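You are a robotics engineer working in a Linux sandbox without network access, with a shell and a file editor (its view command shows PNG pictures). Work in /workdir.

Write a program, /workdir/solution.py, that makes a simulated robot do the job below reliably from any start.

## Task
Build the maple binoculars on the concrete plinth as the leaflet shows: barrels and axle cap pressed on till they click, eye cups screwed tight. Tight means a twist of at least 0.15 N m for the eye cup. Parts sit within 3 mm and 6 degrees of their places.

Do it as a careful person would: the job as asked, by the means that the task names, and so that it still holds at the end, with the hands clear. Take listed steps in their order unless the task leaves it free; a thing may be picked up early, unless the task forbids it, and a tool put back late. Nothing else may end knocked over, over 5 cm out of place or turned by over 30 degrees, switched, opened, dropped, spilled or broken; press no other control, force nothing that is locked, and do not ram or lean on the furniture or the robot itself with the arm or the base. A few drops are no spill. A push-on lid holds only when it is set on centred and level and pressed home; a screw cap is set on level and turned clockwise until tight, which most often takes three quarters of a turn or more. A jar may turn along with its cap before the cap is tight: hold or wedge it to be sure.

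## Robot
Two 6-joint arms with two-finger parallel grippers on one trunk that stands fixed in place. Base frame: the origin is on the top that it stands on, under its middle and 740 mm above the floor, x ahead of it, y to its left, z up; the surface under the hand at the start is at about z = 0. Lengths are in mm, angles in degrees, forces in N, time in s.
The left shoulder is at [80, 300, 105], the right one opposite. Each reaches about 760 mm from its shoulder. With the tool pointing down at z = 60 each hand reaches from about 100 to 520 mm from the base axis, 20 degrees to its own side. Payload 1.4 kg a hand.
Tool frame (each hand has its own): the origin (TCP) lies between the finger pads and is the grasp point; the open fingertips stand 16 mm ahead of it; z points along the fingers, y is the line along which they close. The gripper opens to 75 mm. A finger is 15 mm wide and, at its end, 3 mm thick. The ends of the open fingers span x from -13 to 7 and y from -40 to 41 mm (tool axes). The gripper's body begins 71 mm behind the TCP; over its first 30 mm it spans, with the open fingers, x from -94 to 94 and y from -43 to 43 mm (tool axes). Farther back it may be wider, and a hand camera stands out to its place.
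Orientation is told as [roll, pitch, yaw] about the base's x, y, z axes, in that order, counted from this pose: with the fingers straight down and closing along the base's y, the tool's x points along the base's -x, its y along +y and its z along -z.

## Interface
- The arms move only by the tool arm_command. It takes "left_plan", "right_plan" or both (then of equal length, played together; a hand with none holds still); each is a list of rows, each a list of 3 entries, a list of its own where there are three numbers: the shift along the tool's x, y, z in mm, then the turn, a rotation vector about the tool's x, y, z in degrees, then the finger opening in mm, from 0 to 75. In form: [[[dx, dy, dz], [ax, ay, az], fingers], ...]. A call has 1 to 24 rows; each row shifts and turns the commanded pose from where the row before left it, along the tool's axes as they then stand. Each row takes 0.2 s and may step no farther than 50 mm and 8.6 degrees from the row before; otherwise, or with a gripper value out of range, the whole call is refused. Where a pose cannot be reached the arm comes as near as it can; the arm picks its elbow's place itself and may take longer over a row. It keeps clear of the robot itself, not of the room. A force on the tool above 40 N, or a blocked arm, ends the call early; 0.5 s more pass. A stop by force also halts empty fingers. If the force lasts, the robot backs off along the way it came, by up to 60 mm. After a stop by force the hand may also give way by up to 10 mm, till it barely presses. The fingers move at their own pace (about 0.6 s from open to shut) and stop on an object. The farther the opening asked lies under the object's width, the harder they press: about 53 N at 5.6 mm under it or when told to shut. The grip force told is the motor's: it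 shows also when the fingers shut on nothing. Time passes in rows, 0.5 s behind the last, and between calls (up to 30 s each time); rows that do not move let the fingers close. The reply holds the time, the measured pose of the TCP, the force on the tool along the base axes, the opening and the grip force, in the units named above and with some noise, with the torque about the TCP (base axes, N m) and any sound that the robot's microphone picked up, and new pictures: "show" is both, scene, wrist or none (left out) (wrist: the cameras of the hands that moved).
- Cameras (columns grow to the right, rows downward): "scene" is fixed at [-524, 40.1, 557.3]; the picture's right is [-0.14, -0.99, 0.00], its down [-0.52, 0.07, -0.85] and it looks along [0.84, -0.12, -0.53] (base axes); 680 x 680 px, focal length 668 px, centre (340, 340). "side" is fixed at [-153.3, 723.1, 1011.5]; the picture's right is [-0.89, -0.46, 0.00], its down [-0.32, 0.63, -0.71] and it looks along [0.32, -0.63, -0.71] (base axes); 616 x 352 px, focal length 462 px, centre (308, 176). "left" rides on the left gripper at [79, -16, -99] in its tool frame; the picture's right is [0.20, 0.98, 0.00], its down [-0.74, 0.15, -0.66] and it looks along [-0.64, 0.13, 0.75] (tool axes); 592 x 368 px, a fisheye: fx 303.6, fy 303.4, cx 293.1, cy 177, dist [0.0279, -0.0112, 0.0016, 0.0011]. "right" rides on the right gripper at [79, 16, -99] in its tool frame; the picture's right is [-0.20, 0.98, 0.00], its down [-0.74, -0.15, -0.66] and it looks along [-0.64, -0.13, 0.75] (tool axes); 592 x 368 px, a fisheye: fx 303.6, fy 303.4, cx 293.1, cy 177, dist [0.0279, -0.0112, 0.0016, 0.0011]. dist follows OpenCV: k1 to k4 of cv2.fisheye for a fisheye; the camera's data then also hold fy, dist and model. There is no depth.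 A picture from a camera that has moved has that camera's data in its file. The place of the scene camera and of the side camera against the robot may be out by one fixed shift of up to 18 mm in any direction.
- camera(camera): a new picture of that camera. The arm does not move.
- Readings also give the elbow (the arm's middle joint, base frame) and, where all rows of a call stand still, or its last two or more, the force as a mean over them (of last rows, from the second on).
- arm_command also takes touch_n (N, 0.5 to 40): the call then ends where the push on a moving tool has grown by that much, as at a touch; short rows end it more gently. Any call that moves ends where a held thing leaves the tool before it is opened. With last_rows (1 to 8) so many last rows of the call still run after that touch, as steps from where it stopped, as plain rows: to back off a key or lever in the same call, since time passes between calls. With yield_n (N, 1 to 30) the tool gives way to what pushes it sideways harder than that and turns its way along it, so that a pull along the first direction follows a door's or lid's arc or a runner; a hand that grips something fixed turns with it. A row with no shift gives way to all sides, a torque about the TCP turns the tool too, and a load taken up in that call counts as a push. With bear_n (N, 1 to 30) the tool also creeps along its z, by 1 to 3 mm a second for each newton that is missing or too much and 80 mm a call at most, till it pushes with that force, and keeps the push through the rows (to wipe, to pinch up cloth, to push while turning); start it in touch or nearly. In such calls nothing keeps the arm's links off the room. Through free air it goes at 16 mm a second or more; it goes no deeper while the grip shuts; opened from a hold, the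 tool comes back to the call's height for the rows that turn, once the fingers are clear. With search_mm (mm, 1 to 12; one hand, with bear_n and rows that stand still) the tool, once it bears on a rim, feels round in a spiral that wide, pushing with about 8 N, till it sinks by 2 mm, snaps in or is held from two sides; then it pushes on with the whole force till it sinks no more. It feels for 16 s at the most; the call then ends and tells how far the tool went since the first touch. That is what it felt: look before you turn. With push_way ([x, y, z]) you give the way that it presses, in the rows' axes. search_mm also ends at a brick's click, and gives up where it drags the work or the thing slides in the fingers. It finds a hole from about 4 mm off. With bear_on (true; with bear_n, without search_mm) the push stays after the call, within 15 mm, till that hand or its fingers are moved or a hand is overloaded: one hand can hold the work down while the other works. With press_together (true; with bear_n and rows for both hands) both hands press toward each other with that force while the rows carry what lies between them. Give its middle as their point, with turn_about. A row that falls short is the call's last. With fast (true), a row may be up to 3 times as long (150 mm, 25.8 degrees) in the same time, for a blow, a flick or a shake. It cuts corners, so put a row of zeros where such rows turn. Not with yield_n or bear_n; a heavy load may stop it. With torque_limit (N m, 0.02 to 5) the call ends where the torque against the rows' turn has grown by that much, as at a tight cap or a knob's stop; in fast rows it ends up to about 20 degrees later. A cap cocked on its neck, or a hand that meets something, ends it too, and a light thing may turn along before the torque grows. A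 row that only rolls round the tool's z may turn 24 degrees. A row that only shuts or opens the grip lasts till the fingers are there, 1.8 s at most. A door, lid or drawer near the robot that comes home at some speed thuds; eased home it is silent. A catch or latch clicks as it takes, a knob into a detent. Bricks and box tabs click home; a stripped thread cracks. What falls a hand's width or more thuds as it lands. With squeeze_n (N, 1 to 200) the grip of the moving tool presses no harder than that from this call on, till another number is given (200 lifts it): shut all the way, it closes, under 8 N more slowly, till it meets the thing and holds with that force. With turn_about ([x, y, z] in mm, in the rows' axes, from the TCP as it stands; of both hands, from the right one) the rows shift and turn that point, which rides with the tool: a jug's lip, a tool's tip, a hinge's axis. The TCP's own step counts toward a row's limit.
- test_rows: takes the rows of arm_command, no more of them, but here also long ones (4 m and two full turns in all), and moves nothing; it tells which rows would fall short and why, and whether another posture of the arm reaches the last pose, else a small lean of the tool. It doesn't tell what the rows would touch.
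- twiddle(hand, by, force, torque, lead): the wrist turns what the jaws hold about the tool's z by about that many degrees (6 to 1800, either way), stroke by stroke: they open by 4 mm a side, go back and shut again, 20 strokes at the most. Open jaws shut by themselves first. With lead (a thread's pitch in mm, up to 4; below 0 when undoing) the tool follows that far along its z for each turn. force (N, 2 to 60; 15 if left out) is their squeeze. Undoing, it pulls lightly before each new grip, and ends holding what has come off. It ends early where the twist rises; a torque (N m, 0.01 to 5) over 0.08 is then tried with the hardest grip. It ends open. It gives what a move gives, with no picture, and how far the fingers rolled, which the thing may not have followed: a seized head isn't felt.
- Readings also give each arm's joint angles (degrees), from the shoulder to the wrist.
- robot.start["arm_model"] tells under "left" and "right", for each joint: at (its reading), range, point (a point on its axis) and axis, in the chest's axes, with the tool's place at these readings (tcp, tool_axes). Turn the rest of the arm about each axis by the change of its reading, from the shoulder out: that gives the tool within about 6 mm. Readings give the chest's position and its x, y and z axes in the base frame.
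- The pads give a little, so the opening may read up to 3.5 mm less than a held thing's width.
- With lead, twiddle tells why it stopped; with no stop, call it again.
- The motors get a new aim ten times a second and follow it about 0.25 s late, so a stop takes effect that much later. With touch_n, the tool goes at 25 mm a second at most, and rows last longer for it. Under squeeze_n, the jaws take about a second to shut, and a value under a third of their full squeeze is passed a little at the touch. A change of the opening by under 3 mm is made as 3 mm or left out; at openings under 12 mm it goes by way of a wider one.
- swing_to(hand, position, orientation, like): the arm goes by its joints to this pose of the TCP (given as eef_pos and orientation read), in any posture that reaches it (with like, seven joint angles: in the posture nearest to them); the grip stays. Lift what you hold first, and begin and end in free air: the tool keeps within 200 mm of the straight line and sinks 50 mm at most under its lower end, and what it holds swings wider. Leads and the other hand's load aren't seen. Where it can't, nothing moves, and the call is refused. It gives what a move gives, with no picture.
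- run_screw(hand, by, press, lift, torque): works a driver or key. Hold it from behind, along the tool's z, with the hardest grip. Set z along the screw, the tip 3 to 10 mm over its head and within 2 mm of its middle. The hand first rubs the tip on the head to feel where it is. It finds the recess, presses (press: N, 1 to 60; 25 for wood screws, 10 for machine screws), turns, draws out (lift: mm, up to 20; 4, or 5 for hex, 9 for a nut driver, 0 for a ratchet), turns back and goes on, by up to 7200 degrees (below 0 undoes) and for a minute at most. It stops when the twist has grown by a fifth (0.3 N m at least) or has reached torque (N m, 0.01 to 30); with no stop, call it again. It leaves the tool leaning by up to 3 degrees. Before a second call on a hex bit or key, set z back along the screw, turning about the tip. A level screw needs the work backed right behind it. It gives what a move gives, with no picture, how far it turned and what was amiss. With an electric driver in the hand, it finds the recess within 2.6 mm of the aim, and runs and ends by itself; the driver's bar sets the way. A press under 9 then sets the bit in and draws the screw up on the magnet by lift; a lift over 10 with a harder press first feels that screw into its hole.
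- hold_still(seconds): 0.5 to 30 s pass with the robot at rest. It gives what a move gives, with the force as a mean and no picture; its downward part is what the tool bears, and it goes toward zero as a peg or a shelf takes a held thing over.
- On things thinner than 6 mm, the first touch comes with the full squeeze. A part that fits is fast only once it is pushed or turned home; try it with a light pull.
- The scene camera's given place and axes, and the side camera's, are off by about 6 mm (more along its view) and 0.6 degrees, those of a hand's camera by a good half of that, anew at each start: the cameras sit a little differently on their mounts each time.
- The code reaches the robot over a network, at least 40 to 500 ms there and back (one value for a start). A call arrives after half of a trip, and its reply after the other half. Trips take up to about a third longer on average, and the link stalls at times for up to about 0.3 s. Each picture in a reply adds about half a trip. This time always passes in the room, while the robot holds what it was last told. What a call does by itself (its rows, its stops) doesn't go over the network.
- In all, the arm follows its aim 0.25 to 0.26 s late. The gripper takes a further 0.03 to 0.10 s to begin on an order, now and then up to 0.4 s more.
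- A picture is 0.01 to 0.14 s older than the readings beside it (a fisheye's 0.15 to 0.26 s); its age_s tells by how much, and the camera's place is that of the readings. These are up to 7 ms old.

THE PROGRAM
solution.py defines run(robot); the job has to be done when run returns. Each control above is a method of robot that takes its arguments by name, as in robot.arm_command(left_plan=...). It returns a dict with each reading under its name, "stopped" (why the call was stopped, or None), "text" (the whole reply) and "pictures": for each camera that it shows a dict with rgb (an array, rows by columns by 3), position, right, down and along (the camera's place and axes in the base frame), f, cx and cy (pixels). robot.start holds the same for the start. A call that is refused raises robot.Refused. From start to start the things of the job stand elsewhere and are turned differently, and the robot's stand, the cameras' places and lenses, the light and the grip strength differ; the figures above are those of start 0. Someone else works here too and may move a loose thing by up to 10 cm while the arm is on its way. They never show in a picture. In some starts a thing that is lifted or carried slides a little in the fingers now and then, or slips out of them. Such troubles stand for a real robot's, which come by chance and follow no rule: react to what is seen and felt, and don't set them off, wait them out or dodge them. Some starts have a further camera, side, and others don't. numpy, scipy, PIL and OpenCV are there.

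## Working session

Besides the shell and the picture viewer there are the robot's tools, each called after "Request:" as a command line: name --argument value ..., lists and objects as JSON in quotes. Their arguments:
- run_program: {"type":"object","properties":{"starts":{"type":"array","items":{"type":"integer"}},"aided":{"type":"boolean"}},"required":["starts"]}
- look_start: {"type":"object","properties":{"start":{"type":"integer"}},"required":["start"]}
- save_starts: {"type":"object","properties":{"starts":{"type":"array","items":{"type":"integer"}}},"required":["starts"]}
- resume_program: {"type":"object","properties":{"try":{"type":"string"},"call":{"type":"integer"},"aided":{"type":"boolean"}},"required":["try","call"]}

Start 0 reads:
clock: 0.0
left_eef_pos: [311.0, 293.6, 180.4]
left_orientation: [-1.4, -29.7, 0.6]
left_force: [0.3, -0.8, -0.6]
left_wrist_torque: [-0.02, -0.02, -0.01]
left_gripper_width: 75.0
left_grip_force: 0.0
left_joint angles: [0.8, -21.1, 0.0, 111.2, 60.1, 89.2, 1.2]
left_elbow: [-15.1, 301.0, 351.1]
right_eef_pos: [400.6, -292.8, 124.1]
right_orientation: [1.1, 0.0, -0.3]
right_force: [-1.2, 0.3, 1.0]
right_wrist_torque: [0.02, -0.04, -0.05]
right_gripper_width: 75.0
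right_grip_force: 0.1
right_joint angles: [0.6, 25.4, 0.0, 73.6, 81.0, 88.9, 1.0]
right_elbow: [193.1, -299.1, 343.9]
chest position: [0.0, 0.1, 105.1]
chest axes: [[1.0, 0.0, 0.0], [0.0, 1.0, 0.0], [0.0, 0.0, 1.0]]
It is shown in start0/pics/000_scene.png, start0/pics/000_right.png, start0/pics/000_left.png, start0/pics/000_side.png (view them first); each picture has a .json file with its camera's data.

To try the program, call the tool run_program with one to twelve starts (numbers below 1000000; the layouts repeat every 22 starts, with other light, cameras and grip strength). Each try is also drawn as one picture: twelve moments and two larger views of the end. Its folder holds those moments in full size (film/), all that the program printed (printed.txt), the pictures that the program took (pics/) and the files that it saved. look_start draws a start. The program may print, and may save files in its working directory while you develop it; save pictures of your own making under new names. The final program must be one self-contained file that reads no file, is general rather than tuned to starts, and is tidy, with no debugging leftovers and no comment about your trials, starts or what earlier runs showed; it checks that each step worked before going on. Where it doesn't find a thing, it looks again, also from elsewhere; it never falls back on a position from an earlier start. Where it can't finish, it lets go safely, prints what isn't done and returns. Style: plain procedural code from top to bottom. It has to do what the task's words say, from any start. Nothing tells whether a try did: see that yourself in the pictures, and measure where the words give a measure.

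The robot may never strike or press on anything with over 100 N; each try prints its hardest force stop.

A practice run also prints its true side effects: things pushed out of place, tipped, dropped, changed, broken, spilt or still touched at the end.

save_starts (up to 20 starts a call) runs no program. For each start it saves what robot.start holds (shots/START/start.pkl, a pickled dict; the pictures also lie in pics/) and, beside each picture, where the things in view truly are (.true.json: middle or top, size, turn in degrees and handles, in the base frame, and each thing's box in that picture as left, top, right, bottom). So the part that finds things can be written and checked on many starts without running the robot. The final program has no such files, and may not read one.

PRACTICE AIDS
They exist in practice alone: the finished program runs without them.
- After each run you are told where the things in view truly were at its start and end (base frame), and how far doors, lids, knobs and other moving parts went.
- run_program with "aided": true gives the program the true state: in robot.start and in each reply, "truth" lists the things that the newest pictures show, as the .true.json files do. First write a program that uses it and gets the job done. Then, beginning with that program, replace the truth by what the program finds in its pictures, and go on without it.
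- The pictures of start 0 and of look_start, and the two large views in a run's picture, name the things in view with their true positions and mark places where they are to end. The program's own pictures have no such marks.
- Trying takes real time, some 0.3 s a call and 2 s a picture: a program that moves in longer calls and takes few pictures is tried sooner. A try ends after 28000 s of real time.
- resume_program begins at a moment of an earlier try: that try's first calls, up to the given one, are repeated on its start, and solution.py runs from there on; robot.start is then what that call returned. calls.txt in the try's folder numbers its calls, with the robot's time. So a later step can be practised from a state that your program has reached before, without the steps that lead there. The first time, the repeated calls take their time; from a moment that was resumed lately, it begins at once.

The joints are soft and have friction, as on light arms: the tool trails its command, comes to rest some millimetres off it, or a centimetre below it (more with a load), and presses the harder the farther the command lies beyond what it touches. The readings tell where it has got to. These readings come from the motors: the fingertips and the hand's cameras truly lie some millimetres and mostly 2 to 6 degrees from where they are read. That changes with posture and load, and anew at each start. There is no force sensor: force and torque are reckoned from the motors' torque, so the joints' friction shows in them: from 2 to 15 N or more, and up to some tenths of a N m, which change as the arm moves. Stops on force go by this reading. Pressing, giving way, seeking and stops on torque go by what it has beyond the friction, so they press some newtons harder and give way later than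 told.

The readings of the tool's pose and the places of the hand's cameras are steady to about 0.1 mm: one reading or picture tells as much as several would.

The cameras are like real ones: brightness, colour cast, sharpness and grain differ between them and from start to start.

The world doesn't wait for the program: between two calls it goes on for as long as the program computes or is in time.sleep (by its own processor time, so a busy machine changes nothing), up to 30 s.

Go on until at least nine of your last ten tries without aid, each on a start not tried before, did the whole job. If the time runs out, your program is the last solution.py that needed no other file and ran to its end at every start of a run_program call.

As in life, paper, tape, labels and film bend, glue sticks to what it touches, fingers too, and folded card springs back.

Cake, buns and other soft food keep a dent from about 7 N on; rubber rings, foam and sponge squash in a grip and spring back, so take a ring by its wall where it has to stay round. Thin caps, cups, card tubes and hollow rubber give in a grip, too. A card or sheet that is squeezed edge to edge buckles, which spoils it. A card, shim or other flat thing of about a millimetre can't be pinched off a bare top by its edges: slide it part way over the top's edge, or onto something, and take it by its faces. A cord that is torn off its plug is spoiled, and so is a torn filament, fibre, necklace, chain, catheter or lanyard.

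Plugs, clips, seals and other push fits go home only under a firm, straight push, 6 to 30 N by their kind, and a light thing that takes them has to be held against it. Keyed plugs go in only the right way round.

```bash
cd /workdir; ls -laR . | head -50; for f in start0/pics/*.json; do echo $f; cat $f; echo; done; nproc; free -g; python3 -c "import cv2, scipy, numpy; print(cv2.__version__, scipy.__version__, numpy.__version__)"
```

```text
.:
total 16
drwxr-xr-x  4 agent agent 4096 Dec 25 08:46 .
drwxr-xr-x 22 root  root  4096 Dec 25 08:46 ..
drwxr-xr-x  2 agent agent 4096 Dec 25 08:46 pics
drwxr-xr-x  3 agent agent 4096 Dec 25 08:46 start0

./pics:
total 8
drwxr-xr-x 2 agent agent 4096 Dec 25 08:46 .
drwxr-xr-x 4 agent agent 4096 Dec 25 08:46 ..

./start0:
total 12
drwxr-xr-x 3 agent agent 4096 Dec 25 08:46 .
drwxr-xr-x 4 agent agent 4096 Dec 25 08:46 ..
drwxr-xr-x 2 agent agent 4096 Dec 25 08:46 pics

./start0/pics:
total 1460
drwxr-xr-x 2 agent agent   4096 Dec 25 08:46 .
drwxr-xr-x 3 agent agent   4096 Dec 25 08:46 ..
-rw-r--r-- 1 agent agent    271 Jan  1  1970 000_left.json
-rw-r--r-- 1 agent agent 267209 Jan  1  1970 000_left.png
-rw-r--r-- 1 agent agent    271 Jan  1  1970 000_right.json
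-rw-r--r-- 1 agent agent 304710 Jan  1  1970 000_right.png
-rw-r--r-- 1 agent agent    195 Jan  1  1970 000_scene.json
-rw-r--r-- 1 agent agent 559546 Jan  1  1970 000_scene.png
-rw-r--r-- 1 agent agent    198 Jan  1  1970 000_side.json
-rw-r--r-- 1 agent agent 329178 Jan  1  1970 000_side.png
start0/pics/000_left.json
{"position": [192.0, 278.5, 227.0], "right": [-0.1737, 0.9772, -0.1223], "down": [0.3157, 0.1728, 0.933], "along": [0.9328, 0.1235, -0.3385], "f": 303.6, "cx": 293.1, "cy": 177.0, "fy": 303.4, "dist": [0.0279, -0.0112, 0.0016, 0.0011], "model": "fisheye", "age_s": 0.202}
start0/pics/000_right.json
{"position": [320.4, -277.5, 223.5], "right": [0.2088, 0.9778, 0.0184], "down": [0.7373, -0.1697, 0.654], "along": [0.6426, -0.123, -0.7563], "f": 303.6, "cx": 293.1, "cy": 177.0, "fy": 303.4, "dist": [0.0279, -0.0112, 0.0016, 0.0011], "model": "fisheye", "age_s": 0.187}
start0/pics/000_scene.json
{"position": [-524.0, 40.1, 557.3], "right": [-0.1381, -0.9904, 0.0], "down": [-0.5204, 0.0726, -0.8508], "along": [0.8427, -0.1175, -0.5254], "f": 667.8, "cx": 340.0, "cy": 340.0, "age_s": 0.04}
start0/pics/000_side.json
{"position": [-153.3, 723.1, 1011.5], "right": [-0.8899, -0.4562, 0.0], "down": [-0.3234, 0.6307, -0.7055], "along": [0.3219, -0.6278, -0.7087], "f": 461.9, "cx": 308.0, "cy": 176.0, "age_s": 0.032}
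2
               total        used        free      shared  buff/cache   available
Mem:               3           0           3           0           0           3
Swap:              0           0           0
4.12.0 1.16.1 2.3.5
```

View /workdir/start0/pics/000_scene.png

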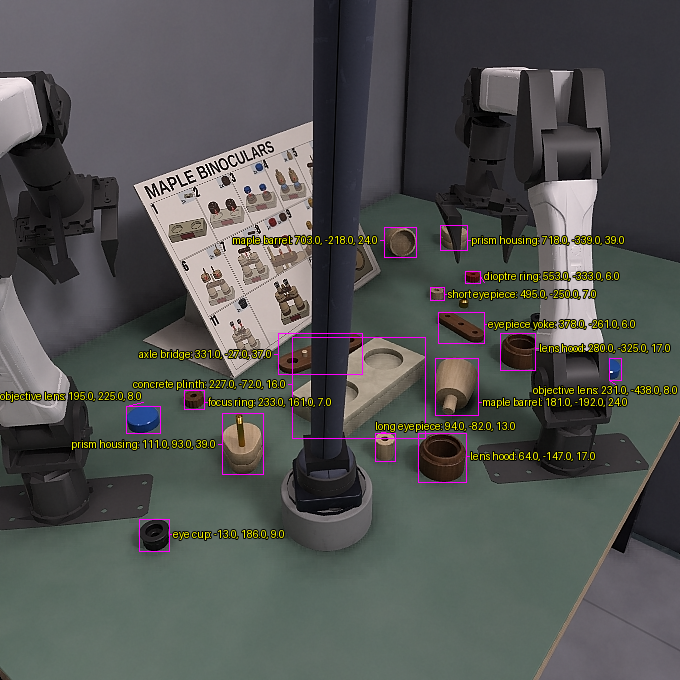

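View /workdir/start0/pics/000_right.png

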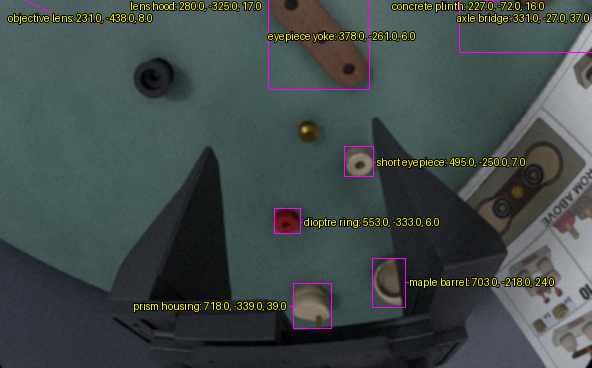

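View /workdir/start0/pics/000_left.png

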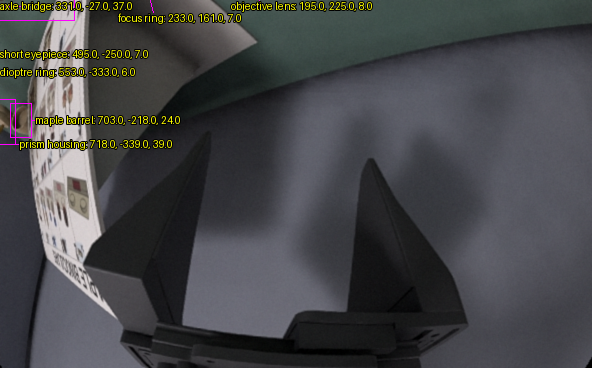

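View /workdir/start0/pics/000_side.png

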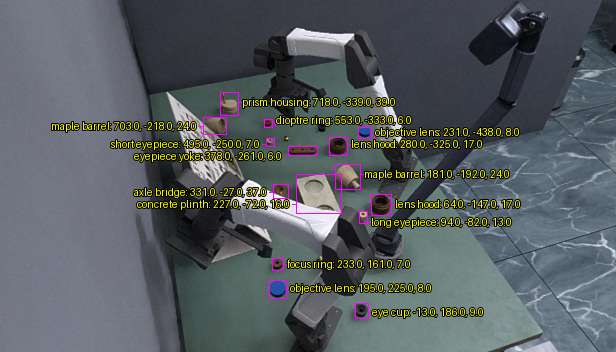

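Request:
save_starts --starts '[0,1,2,3,4,5,6,7,8,9,10,11,12,13,14,15,16,17,18,19]'

```text
shots/0: start.pkl, pics/000_scene.true.json, pics/000_right.true.json, pics/000_left.true.json, pics/000_side.true.json
shots/1: start.pkl, pics/000_scene.true.json, pics/000_right.true.json, pics/000_left.true.json, pics/000_side.true.json
shots/2: start.pkl, pics/000_scene.true.json, pics/000_right.true.json, pics/000_left.true.json, pics/000_side.true.json
shots/3: start.pkl, pics/000_scene.true.json, pics/000_right.true.json, pics/000_left.true.json, pics/000_side.true.json
shots/4: start.pkl, pics/000_scene.true.json, pics/000_right.true.json, pics/000_left.true.json, pics/000_side.true.json
shots/5: start.pkl, pics/000_scene.true.json, pics/000_right.true.json, pics/000_left.true.json, pics/000_side.true.json
shots/6: start.pkl, pics/000_scene.true.json, pics/000_right.true.json, pics/000_left.true.json, pics/000_side.true.json
shots/7: start.pkl, pics/000_scene.true.json, pics/000_right.true.json, pics/000_left.true.json, pics/000_side.true.json
shots/8: start.pkl, pics/000_scene.true.json, pics/000_right.true.json, pics/000_left.true.json, pics/000_side.true.json
shots/9: start.pkl, pics/000_scene.true.json, pics/000_right.true.json, pics/000_left.true.json, pics/000_side.true.json
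shots/10: start.pkl, pics/000_scene.true.json, pics/000_right.true.json, pics/000_left.true.json, pics/000_side.true.json
shots/11: start.pkl, pics/000_scene.true.json, pics/000_right.true.json, pics/000_left.true.json, pics/000_side.true.json
shots/12: start.pkl, pics/000_scene.true.json, pics/000_right.true.json, pics/000_left.true.json, pics/000_side.true.json
shots/13: start.pkl, pics/000_scene.true.json, pics/000_right.true.json, pics/000_left.true.json, pics/000_side.true.json
shots/14: start.pkl, pics/000_scene.true.json, pics/000_right.true.json, pics/000_left.true.json, pics/000_side.true.json
shots/15: start.pkl, pics/000_scene.true.json, pics/000_right.true.json, pics/000_left.true.json, pics/000_side.true.json
shots/16: start.pkl, pics/000_scene.true.json, pics/000_right.true.json, pics/000_left.true.json, pics/000_side.true.json
shots/17: start.pkl, pics/000_scene.true.json, pics/000_right.true.json, pics/000_left.true.json, pics/000_side.true.json
shots/18: start.pkl, pics/000_scene.true.json, pics/000_right.true.json, pics/000_left.true.json, pics/000_side.true.json
shots/19: start.pkl, pics/000_scene.true.json, pics/000_right.true.json, pics/000_left.true.json, pics/000_side.true.json
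```

Request:
save_starts --starts '[20,21]'

```text
shots/20: start.pkl, pics/000_scene.true.json, pics/000_right.true.json, pics/000_left.true.json, pics/000_side.true.json
shots/21: start.pkl, pics/000_scene.true.json, pics/000_right.true.json, pics/000_left.true.json, pics/000_side.true.json
```

```bash
cd /workdir; ls -R shots/0; cat shots/0/pics/000_scene.true.json; echo; python3 -c "
import pickle
d=pickle.load(open('shots/0/start.pkl','rb'))
for k,v in d.items():
    if k=='pictures':
        for c,p in v.items():
            print(c,{a:(b.shape if a=='rgb' else b) for a,b in p.items()})
    else: print(k,repr(v))
"
```

```text
shots/0:
pics
start.pkl

shots/0/pics:
000_left.json
000_left.png
000_left.true.json
000_right.json
000_right.png
000_right.true.json
000_scene.json
000_scene.png
000_scene.true.json
000_side.json
000_side.png
000_side.true.json
{"time_s": 0.0, "things": [{"name": "concrete plinth", "centre": [227.0, -72.0, 16.0], "size": [190.0, 91.0, 32.0], "yaw": 133.0, "tilt": 0, "foot_top_z": [0.0, 32.0], "box": [292, 337, 425, 438]}, {"name": "axle bridge", "centre": [331.0, -27.0, 37.0], "size": [146.0, 41.0, 74.0], "yaw": 118.0, "tilt": 0, "foot_top_z": [0.0, 74.0], "box": [278, 333, 362, 374]}, {"name": "eyepiece yoke", "centre": [378.0, -261.0, 6.0], "size": [94.0, 30.0, 11.0], "yaw": 28.0, "tilt": 0, "foot_top_z": [0.0, 11.0], "box": [438, 312, 484, 343]}, {"name": "lens hood", "centre": [64.0, -147.0, 17.0], "size": [56.0, 56.0, 33.0], "yaw": 147.0, "tilt": 0, "foot_top_z": [0.0, 33.0], "box": [418, 433, 466, 482]}, {"name": "objective lens", "centre": [195.0, 225.0, 8.0], "size": [41.0, 41.0, 15.0], "yaw": -170.0, "tilt": 0, "foot_top_z": [0.0, 15.0], "box": [126, 406, 160, 433]}, {"name": "prism housing", "centre": [111.0, 93.0, 39.0], "size":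 [60.0, 48.0, 78.0], "yaw": 2.0, "tilt": 0, "foot_top_z": [0.0, 78.0], "box": [222, 413, 263, 474]}, {"name": "lens hood", "centre": [280.0, -325.0, 17.0], "size": [56.0, 56.0, 33.0], "yaw": -99.0, "tilt": 0, "foot_top_z": [0.0, 33.0], "box": [500, 333, 535, 370]}, {"name": "objective lens", "centre": [231.0, -438.0, 8.0], "size": [41.0, 41.0, 15.0], "yaw": 91.0, "tilt": 0, "foot_top_z": [0.0, 15.0], "box": [609, 358, 621, 380]}, {"name": "prism housing", "centre": [718.0, -339.0, 39.0], "size": [60.0, 48.0, 78.0], "yaw": -155.0, "tilt": 0, "foot_top_z": [0.0, 78.0], "box": [440, 225, 467, 250]}, {"name": "long eyepiece", "centre": [94.0, -82.0, 13.0], "size": [24.0, 24.0, 26.0], "yaw": 119.0, "tilt": 0, "foot_top_z": [0.0, 26.0], "box": [375, 433, 395, 461]}, {"name": "short eyepiece", "centre": [495.0, -250.0, 7.0], "size": [24.0, 24.0, 14.0], "yaw": 10.0, "tilt": 0, "foot_top_z": [0.0, 14.0], "box": [430, 287, 444, 300]}, {"name": "dioptre ring", "centre": [553.0, -333.0, 6.0], "size": [27.0, 27.0, 12.0], "yaw": -95.0, "tilt": 0, "foot_top_z": [0.0, 12.0], "box": [465, 271, 480, 283]}, {"name": "focus ring", "centre": [233.0, 161.0, 7.0], "size": [27.0, 27.0, 13.0], "yaw": 14.0, "tilt": 0, "foot_top_z": [0.0, 13.0], "box": [184, 390, 204, 409]}, {"name": "maple barrel", "centre": [181.0, -192.0, 24.0], "size": [56.0, 56.0, 75.0], "yaw": 156.0, "tilt": 101, "foot_top_z": [-10.0, 59.0], "box": [435, 358, 478, 415]}, {"name": "eye cup", "centre": [-13.0, 186.0, 9.0], "size": [31.0, 31.0, 18.0], "yaw": -147.0, "tilt": 0, "foot_top_z": [0.0, 18.0], "box": [139, 519, 169, 551]}, {"name": "maple barrel", "centre": [703.0, -218.0, 24.0], "size": [56.0, 56.0, 75.0], "yaw": 10.0, "tilt": 101, "foot_top_z": [-10.0, 59.0], "box": [384, 227, 416, 257]}]}
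stopped None
text 'clock: 0.0\nleft_eef_pos: [311.0, 293.6, 180.4]\nleft_orientation: [-1.4, -29.7, 0.6]\nleft_force: [0.3, -0.8, -0.6]\nleft_wrist_torque: [-0.02, -0.02, -0.01]\nleft_gripper_width: 75.0\nleft_grip_force: 0.0\nleft_joint angles: [0.8, -21.1, 0.0, 111.2, 60.1, 89.2, 1.2]\nleft_elbow: [-15.1, 301.0, 351.1]\nright_eef_pos: [400.6, -292.8, 124.1]\nright_orientation: [1.1, 0.0, -0.3]\nright_force: [-1.2, 0.3, 1.0]\nright_wrist_torque: [0.02, -0.04, -0.05]\nright_gripper_width: 75.0\nright_grip_force: 0.1\nright_joint angles: [0.6, 25.4, 0.0, 73.6, 81.0, 88.9, 1.0]\nright_elbow: [193.1, -299.1, 343.9]\nchest position: [0.0, 0.1, 105.1]\nchest axes: [[1.0, 0.0, 0.0], [0.0, 1.0, 0.0], [0.0, 0.0, 1.0]]'
clock 0.0
left_eef_pos [311.0, 293.6, 180.4]
left_orientation [-1.4, -29.7, 0.6]
left_force [0.3, -0.8, -0.6]
left_wrist_torque [-0.02, -0.02, -0.01]
left_gripper_width 75.0
left_grip_force 0.0
left_joint angles [0.8, -21.1, 0.0, 111.2, 60.1, 89.2, 1.2]
left_elbow [-15.1, 301.0, 351.1]
right_eef_pos [400.6, -292.8, 124.1]
right_orientation [1.1, 0.0, -0.3]
right_force [-1.2, 0.3, 1.0]
right_wrist_torque [0.02, -0.04, -0.05]
right_gripper_width 75.0
right_grip_force 0.1
right_joint angles [0.6, 25.4, 0.0, 73.6, 81.0, 88.9, 1.0]
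right_elbow [193.1, -299.1, 343.9]
chest position [0.0, 0.1, 105.1]
chest axes [[1.0, 0.0, 0.0], [0.0, 1.0, 0.0], [0.0, 0.0, 1.0]]
scene {'position': array([-524. ,   40.1,  557.3]), 'right': array([-0.1381, -0.9904,  0.    ]), 'down': array([-0.5204,  0.0726, -0.8508]), 'along': array([ 0.8427, -0.1175, -0.5254]), 'f': 667.8, 'cx': 340.0, 'cy': 340.0, 'age_s': 0.04, 'rgb': (680, 680, 3)}
right {'position': array([ 320.4, -277.5,  223.5]), 'right': array([0.2088, 0.9778, 0.0184]), 'down': array([ 0.7373, -0.1697,  0.654 ]), 'along': array([ 0.6426, -0.123 , -0.7563]), 'f': 303.6, 'cx': 293.1, 'cy': 177.0, 'fy': 303.4, 'dist': array([ 0.0279, -0.0112,  0.0016,  0.0011]), 'model': 'fisheye', 'age_s': 0.187, 'rgb': (368, 592, 3)}
left {'position': array([192. , 278.5, 227. ]), 'right': array([-0.1737,  0.9772, -0.1223]), 'down': array([0.3157, 0.1728, 0.933 ]), 'along': array([ 0.9328,  0.1235, -0.3385]), 'f': 303.6, 'cx': 293.1, 'cy': 177.0, 'fy': 303.4, 'dist': array([ 0.0279, -0.0112,  0.0016,  0.0011]), 'model': 'fisheye', 'age_s': 0.202, 'rgb': (368, 592, 3)}
side {'position': array([-153.3,  723.1, 1011.5]), 'right': array([-0.8899, -0.4562,  0.    ]), 'down': array([-0.3234,  0.6307, -0.7055]), 'along': array([ 0.3219, -0.6278, -0.7087]), 'f': 461.9, 'cx': 308.0, 'cy': 176.0, 'age_s': 0.032, 'rgb': (352, 616, 3)}
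arm_model {'left': {'at': [0.76, -21.11, 0.0, 111.21, 60.14, 89.21, 1.16], 'range': [[-148.0, 173.0], [-88.0, 118.0], [0.0, 0.0], [2.0, 175.0], [-88.0, 88.0], [2.0, 178.0], [-118.0, 118.0]], 'point': [[60.0, 300.0, -40.9], [80.0, 299.7, 0.0], [80.0, 299.7, 0.0], [-15.1, 301.0, 246.3], [230.0, 297.7, 305.9], [301.0, 296.8, 261.2], [284.2, 296.6, 211.0]], 'axis': [[0.0, 0.0, -1.0], [0.0132, 0.9999, 0.0], [0.0, 0.0, 0.0], [0.0132, 0.9999, 0.0], [0.0132, 0.9999, 0.0], [0.8681, -0.0115, 0.4962], [-0.496, 0.0203, 0.8681]], 'slides': [False, False, False, False, False, False, False], 'tcp': [311.0, 293.5, 75.4], 'tool_axes': [[-0.8683, -0.0087, -0.4959], [0.0025, 0.9998, -0.0219], [0.496, -0.0203, -0.8681]]}, 'right': {'at': [0.62, 25.38, 0.0, 73.62, 80.98, 88.93, 0.97], 'range': [[-148.0, 173.0], [-88.0, 118.0], [0.0, 0.0], [2.0, 175.0], [-88.0, 88.0], [2.0, 178.0], [-118.0, 118.0]], 'point': [[60.0, -300.0, -40.9], [80.0, -299.8, 0.0], [80.0, -299.8, 0.0], [193.1, -298.5, 238.6], [444.5, -295.8, 259.5], [484.0, -295.4, 185.5], [444.5, -295.2, 150.2]], 'axis': [[0.0, 0.0, 1.0], [-0.0109, 0.9999, 0.0], [0.0, 0.0, 0.0], [-0.0109, 0.9999, 0.0], [-0.0109, 0.9999, 0.0], [-0.9999, -0.0109, -0.0004], [0.0002, 0.0188, -0.9998]], 'slides': [False, False, False, False, False, False, False], 'tcp': [400.6, -292.4, 19.2], 'tool_axes': [[-1.0, 0.006, -0.0001], [0.006, 0.9998, 0.0188], [0.0002, 0.0188, -0.9998]]}}
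```

View /workdir/shots/0/pics/000_scene.png

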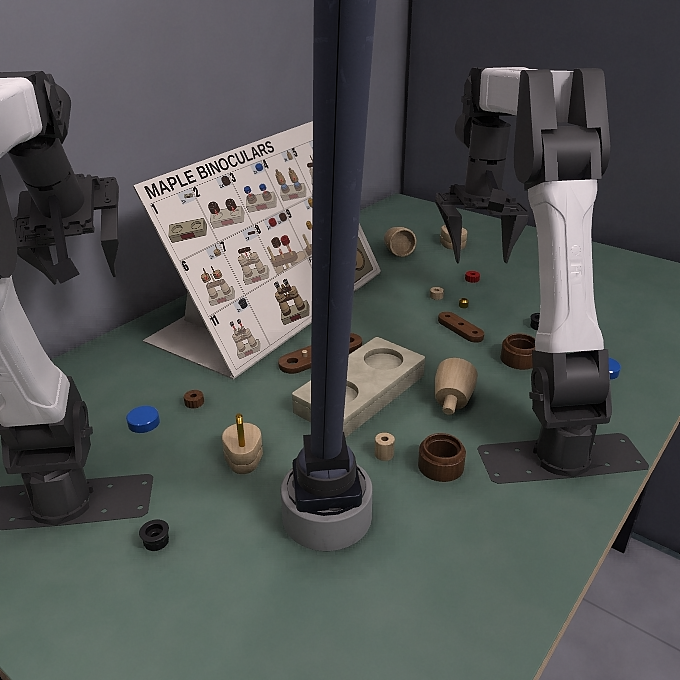

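```bash
cd /workdir; mkdir -p v; cat > tl.py <<'E'
import json,glob,sys
for s in range(22):
    th={}
    for f in sorted(glob.glob(f'shots/{s}/pics/*.true.json')):
        for t in json.load(open(f))['things']:
            th[(t['name'],tuple(t.get('centre',t.get('top',[]))))]=t
    print('start',s,len(th),[f.split('_')[-1].split('.')[0] for f in sorted(glob.glob(f'shots/{s}/pics/*.true.json'))])
    if str(s) in sys.argv[1:]:
        for k in sorted(th):
            t=th[k];print('   ',t['name'],t['centre'],t['size'],t['yaw'],t['tilt'],{a:b for a,b in t.items() if a not in('name','centre','size','yaw','tilt','box','foot_top_z')})
E
python3 tl.py 0 1 2 3 4
python3 -c "
import cv2,numpy as np
for g in range(4):
    ims=[cv2.imread(f'shots/{s}/pics/000_scene.png') for s in range(g*6,min(22,g*6+6))]
    print([i.shape for i in ims])
    ims=[cv2.resize(i,(640,int(640*i.shape[0]/i.shape[1]))) for i in ims]
    ims=[np.pad(i,((0,max(0,640-i.shape[0])),(0,0),(0,0)))[:640] for i in ims]
    while len(ims)<6: ims.append(ims[0]*0)
    cv2.imwrite(f'v/sc{g}.png',np.vstack([np.hstack(ims[:3]),np.hstack(ims[3:])]))
"
```

```text
start 0 16 ['left', 'right', 'scene', 'side']
    axle bridge [331.0, -27.0, 37.0] [146.0, 41.0, 74.0] 118.0 0 {}
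    concrete plinth [227.0, -72.0, 16.0] [190.0, 91.0, 32.0] 133.0 0 {}
    dioptre ring [553.0, -333.0, 6.0] [27.0, 27.0, 12.0] -95.0 0 {}
    eye cup [-13.0, 186.0, 9.0] [31.0, 31.0, 18.0] -147.0 0 {}
    eyepiece yoke [378.0, -261.0, 6.0] [94.0, 30.0, 11.0] 28.0 0 {}
    focus ring [233.0, 161.0, 7.0] [27.0, 27.0, 13.0] 14.0 0 {}
    lens hood [64.0, -147.0, 17.0] [56.0, 56.0, 33.0] 147.0 0 {}
    lens hood [280.0, -325.0, 17.0] [56.0, 56.0, 33.0] -99.0 0 {}
    long eyepiece [94.0, -82.0, 13.0] [24.0, 24.0, 26.0] 119.0 0 {}
    maple barrel [181.0, -192.0, 24.0] [56.0, 56.0, 75.0] 156.0 101 {}
    maple barrel [703.0, -218.0, 24.0] [56.0, 56.0, 75.0] 10.0 101 {}
    objective lens [195.0, 225.0, 8.0] [41.0, 41.0, 15.0] -170.0 0 {}
    objective lens [231.0, -438.0, 8.0] [41.0, 41.0, 15.0] 91.0 0 {}
    prism housing [111.0, 93.0, 39.0] [60.0, 48.0, 78.0] 2.0 0 {}
    prism housing [718.0, -339.0, 39.0] [60.0, 48.0, 78.0] -155.0 0 {}
    short eyepiece [495.0, -250.0, 7.0] [24.0, 24.0, 14.0] 10.0 0 {}
start 1 16 ['left', 'right', 'scene', 'side']
    axle bridge [146.0, -5.0, 37.0] [146.0, 41.0, 74.0] -45.0 0 {}
    concrete plinth [375.0, -214.0, 16.0] [190.0, 91.0, 32.0] -47.0 0 {}
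    dioptre ring [477.0, -199.0, 6.0] [27.0, 27.0, 12.0] 118.0 0 {}
    eye cup [329.0, 0.0, 9.0] [31.0, 31.0, 18.0] -151.0 0 {}
    eyepiece yoke [267.0, -102.0, 6.0] [94.0, 30.0, 11.0] 16.0 0 {}
    focus ring [69.0, -152.0, 7.0] [27.0, 27.0, 13.0] 12.0 0 {}
    lens hood [182.0, -181.0, 17.0] [56.0, 56.0, 33.0] 85.0 0 {}
    lens hood [356.0, -362.0, 17.0] [56.0, 56.0, 33.0] -100.0 0 {}
    long eyepiece [180.0, 43.0, 13.0] [24.0, 24.0, 26.0] -77.0 0 {}
    maple barrel [271.0, 74.0, 24.0] [56.0, 56.0, 75.0] 138.0 101 {}
    maple barrel [508.0, -294.0, 24.0] [56.0, 56.0, 75.0] -128.0 101 {}
    objective lens [239.0, -315.0, 8.0] [41.0, 41.0, 15.0] -160.0 0 {}
    objective lens [656.0, -438.0, 8.0] [41.0, 41.0, 15.0] 179.0 0 {}
    prism housing [196.0, 150.0, 39.0] [60.0, 48.0, 78.0] 116.0 0 {}
    prism housing [432.0, -437.0, 39.0] [60.0, 48.0, 78.0] -148.0 0 {}
    short eyepiece [620.0, -323.0, 7.0] [24.0, 24.0, 14.0] 87.0 0 {}
start 2 16 ['left', 'right', 'scene', 'side']
    axle bridge [440.0, -168.0, 37.0] [146.0, 41.0, 74.0] 137.0 0 {}
    concrete plinth [259.0, -258.0, 16.0] [190.0, 91.0, 32.0] 140.0 0 {}
    dioptre ring [546.0, -307.0, 6.0] [27.0, 27.0, 12.0] -1.0 0 {}
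    eye cup [279.0, 200.0, 9.0] [31.0, 31.0, 18.0] -178.0 0 {}
    eyepiece yoke [413.0, -326.0, 6.0] [94.0, 30.0, 11.0] -99.0 0 {}
    focus ring [205.0, 78.0, 7.0] [27.0, 27.0, 13.0] 15.0 0 {}
    lens hood [123.0, -128.0, 17.0] [56.0, 56.0, 33.0] -124.0 0 {}
    lens hood [605.0, -496.0, 17.0] [56.0, 56.0, 33.0] 62.0 0 {}
    long eyepiece [347.0, -13.0, 13.0] [24.0, 24.0, 26.0] 164.0 0 {}
    maple barrel [232.0, -409.0, 24.0] [56.0, 56.0, 75.0] -20.0 101 {}
    maple barrel [295.0, -123.0, 24.0] [56.0, 56.0, 75.0] 132.0 101 {}
    objective lens [163.0, -11.0, 8.0] [41.0, 41.0, 15.0] 131.0 0 {}
    objective lens [699.0, -513.0, 8.0] [41.0, 41.0, 15.0] -18.0 0 {}
    prism housing [314.0, 43.0, 39.0] [60.0, 48.0, 78.0] 45.0 0 {}
    prism housing [611.0, -335.0, 39.0] [60.0, 48.0, 78.0] 131.0 0 {}
    short eyepiece [757.0, -323.0, 7.0] [24.0, 24.0, 14.0] 80.0 0 {}
start 3 16 ['left', 'right', 'scene', 'side']
    axle bridge [426.0, -83.0, 37.0] [146.0, 41.0, 74.0] 161.0 0 {}
    concrete plinth [358.0, -205.0, 16.0] [190.0, 91.0, 32.0] 122.0 0 {}
    dioptre ring [509.0, -286.0, 6.0] [27.0, 27.0, 12.0] 28.0 0 {}
    eye cup [354.0, 15.0, 9.0] [31.0, 31.0, 18.0] 113.0 0 {}
    eyepiece yoke [623.0, -346.0, 6.0] [94.0, 30.0, 11.0] 51.0 0 {}
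    focus ring [160.0, 195.0, 7.0] [27.0, 27.0, 13.0] 38.0 0 {}
    lens hood [222.0, -290.0, 17.0] [56.0, 56.0, 33.0] -151.0 0 {}
    lens hood [271.0, -36.0, 17.0] [56.0, 56.0, 33.0] -114.0 0 {}
    long eyepiece [231.0, 83.0, 13.0] [24.0, 24.0, 26.0] 25.0 0 {}
    maple barrel [349.0, 139.0, 24.0] [56.0, 56.0, 75.0] -145.0 101 {}
    maple barrel [512.0, -517.0, 24.0] [56.0, 56.0, 75.0] -168.0 101 {}
    objective lens [123.0, 66.0, 8.0] [41.0, 41.0, 15.0] -177.0 0 {}
    objective lens [404.0, -378.0, 8.0] [41.0, 41.0, 15.0] 74.0 0 {}
    prism housing [176.0, -117.0, 39.0] [60.0, 48.0, 78.0] -170.0 0 {}
    prism housing [725.0, -298.0, 39.0] [60.0, 48.0, 78.0] 38.0 0 {}
    short eyepiece [600.0, -249.0, 7.0] [24.0, 24.0, 14.0] -68.0 0 {}
start 4 16 ['left', 'right', 'scene', 'side']
    axle bridge [398.0, -21.0, 37.0] [146.0, 41.0, 74.0] -60.0 0 {}
    concrete plinth [376.0, -221.0, 16.0] [190.0, 91.0, 32.0] -45.0 0 {}
    dioptre ring [450.0, -348.0, 6.0] [27.0, 27.0, 12.0] 169.0 0 {}
    eye cup [110.0, -7.0, 9.0] [31.0, 31.0, 18.0] -71.0 0 {}
    eyepiece yoke [759.0, -472.0, 6.0] [94.0, 30.0, 11.0] 163.0 0 {}
    focus ring [254.0, -87.0, 7.0] [27.0, 27.0, 13.0] 3.0 0 {}
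    lens hood [534.0, -232.0, 17.0] [56.0, 56.0, 33.0] -112.0 0 {}
    lens hood [588.0, -340.0, 17.0] [56.0, 56.0, 33.0] 40.0 0 {}
    long eyepiece [315.0, -54.0, 13.0] [24.0, 24.0, 26.0] -163.0 0 {}
    maple barrel [126.0, 96.0, 24.0] [56.0, 56.0, 75.0] 139.0 101 {}
    maple barrel [313.0, -371.0, 24.0] [56.0, 56.0, 75.0] 53.0 101 {}
    objective lens [151.0, -212.0, 8.0] [41.0, 41.0, 15.0] -78.0 0 {}
    objective lens [760.0, -277.0, 8.0] [41.0, 41.0, 15.0] -135.0 0 {}
    prism housing [208.0, 0.0, 39.0] [60.0, 48.0, 78.0] 61.0 0 {}
    prism housing [262.0, -299.0, 39.0] [60.0, 48.0, 78.0] -179.0 0 {}
    short eyepiece [585.0, -424.0, 7.0] [24.0, 24.0, 14.0] -142.0 0 {}
start 5 16 ['left', 'right', 'scene', 'side']
start 6 16 ['left', 'right', 'scene', 'side']
start 7 16 ['left', 'right', 'scene', 'side']
start 8 16 ['left', 'right', 'scene', 'side']
start 9 16 ['left', 'right', 'scene', 'side']
start 10 16 ['left', 'right', 'scene', 'side']
start 11 16 ['left', 'right', 'scene', 'side']
start 12 16 ['left', 'right', 'scene', 'side']
start 13 16 ['left', 'right', 'scene', 'side']
start 14 16 ['left', 'right', 'scene', 'side']
start 15 16 ['left', 'right', 'scene', 'side']
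start 16 16 ['left', 'right', 'scene', 'side']
start 17 16 ['left', 'right', 'scene', 'side']
start 18 16 ['left', 'right', 'scene', 'side']
start 19 16 ['left', 'right', 'scene', 'side']
start 20 16 ['left', 'right', 'scene', 'side']
start 21 16 ['left', 'right', 'scene', 'side']
[(680, 680, 3), (680, 680, 3), (680, 680, 3), (680, 680, 3), (680, 680, 3), (680, 680, 3)]
[(680, 680, 3), (680, 680, 3), (680, 680, 3), (680, 680, 3), (680, 680, 3), (680, 680, 3)]
[(680, 680, 3), (680, 680, 3), (680, 680, 3), (680, 680, 3), (680, 680, 3), (680, 680, 3)]
[(680, 680, 3), (680, 680, 3), (680, 680, 3), (680, 680, 3)]
```

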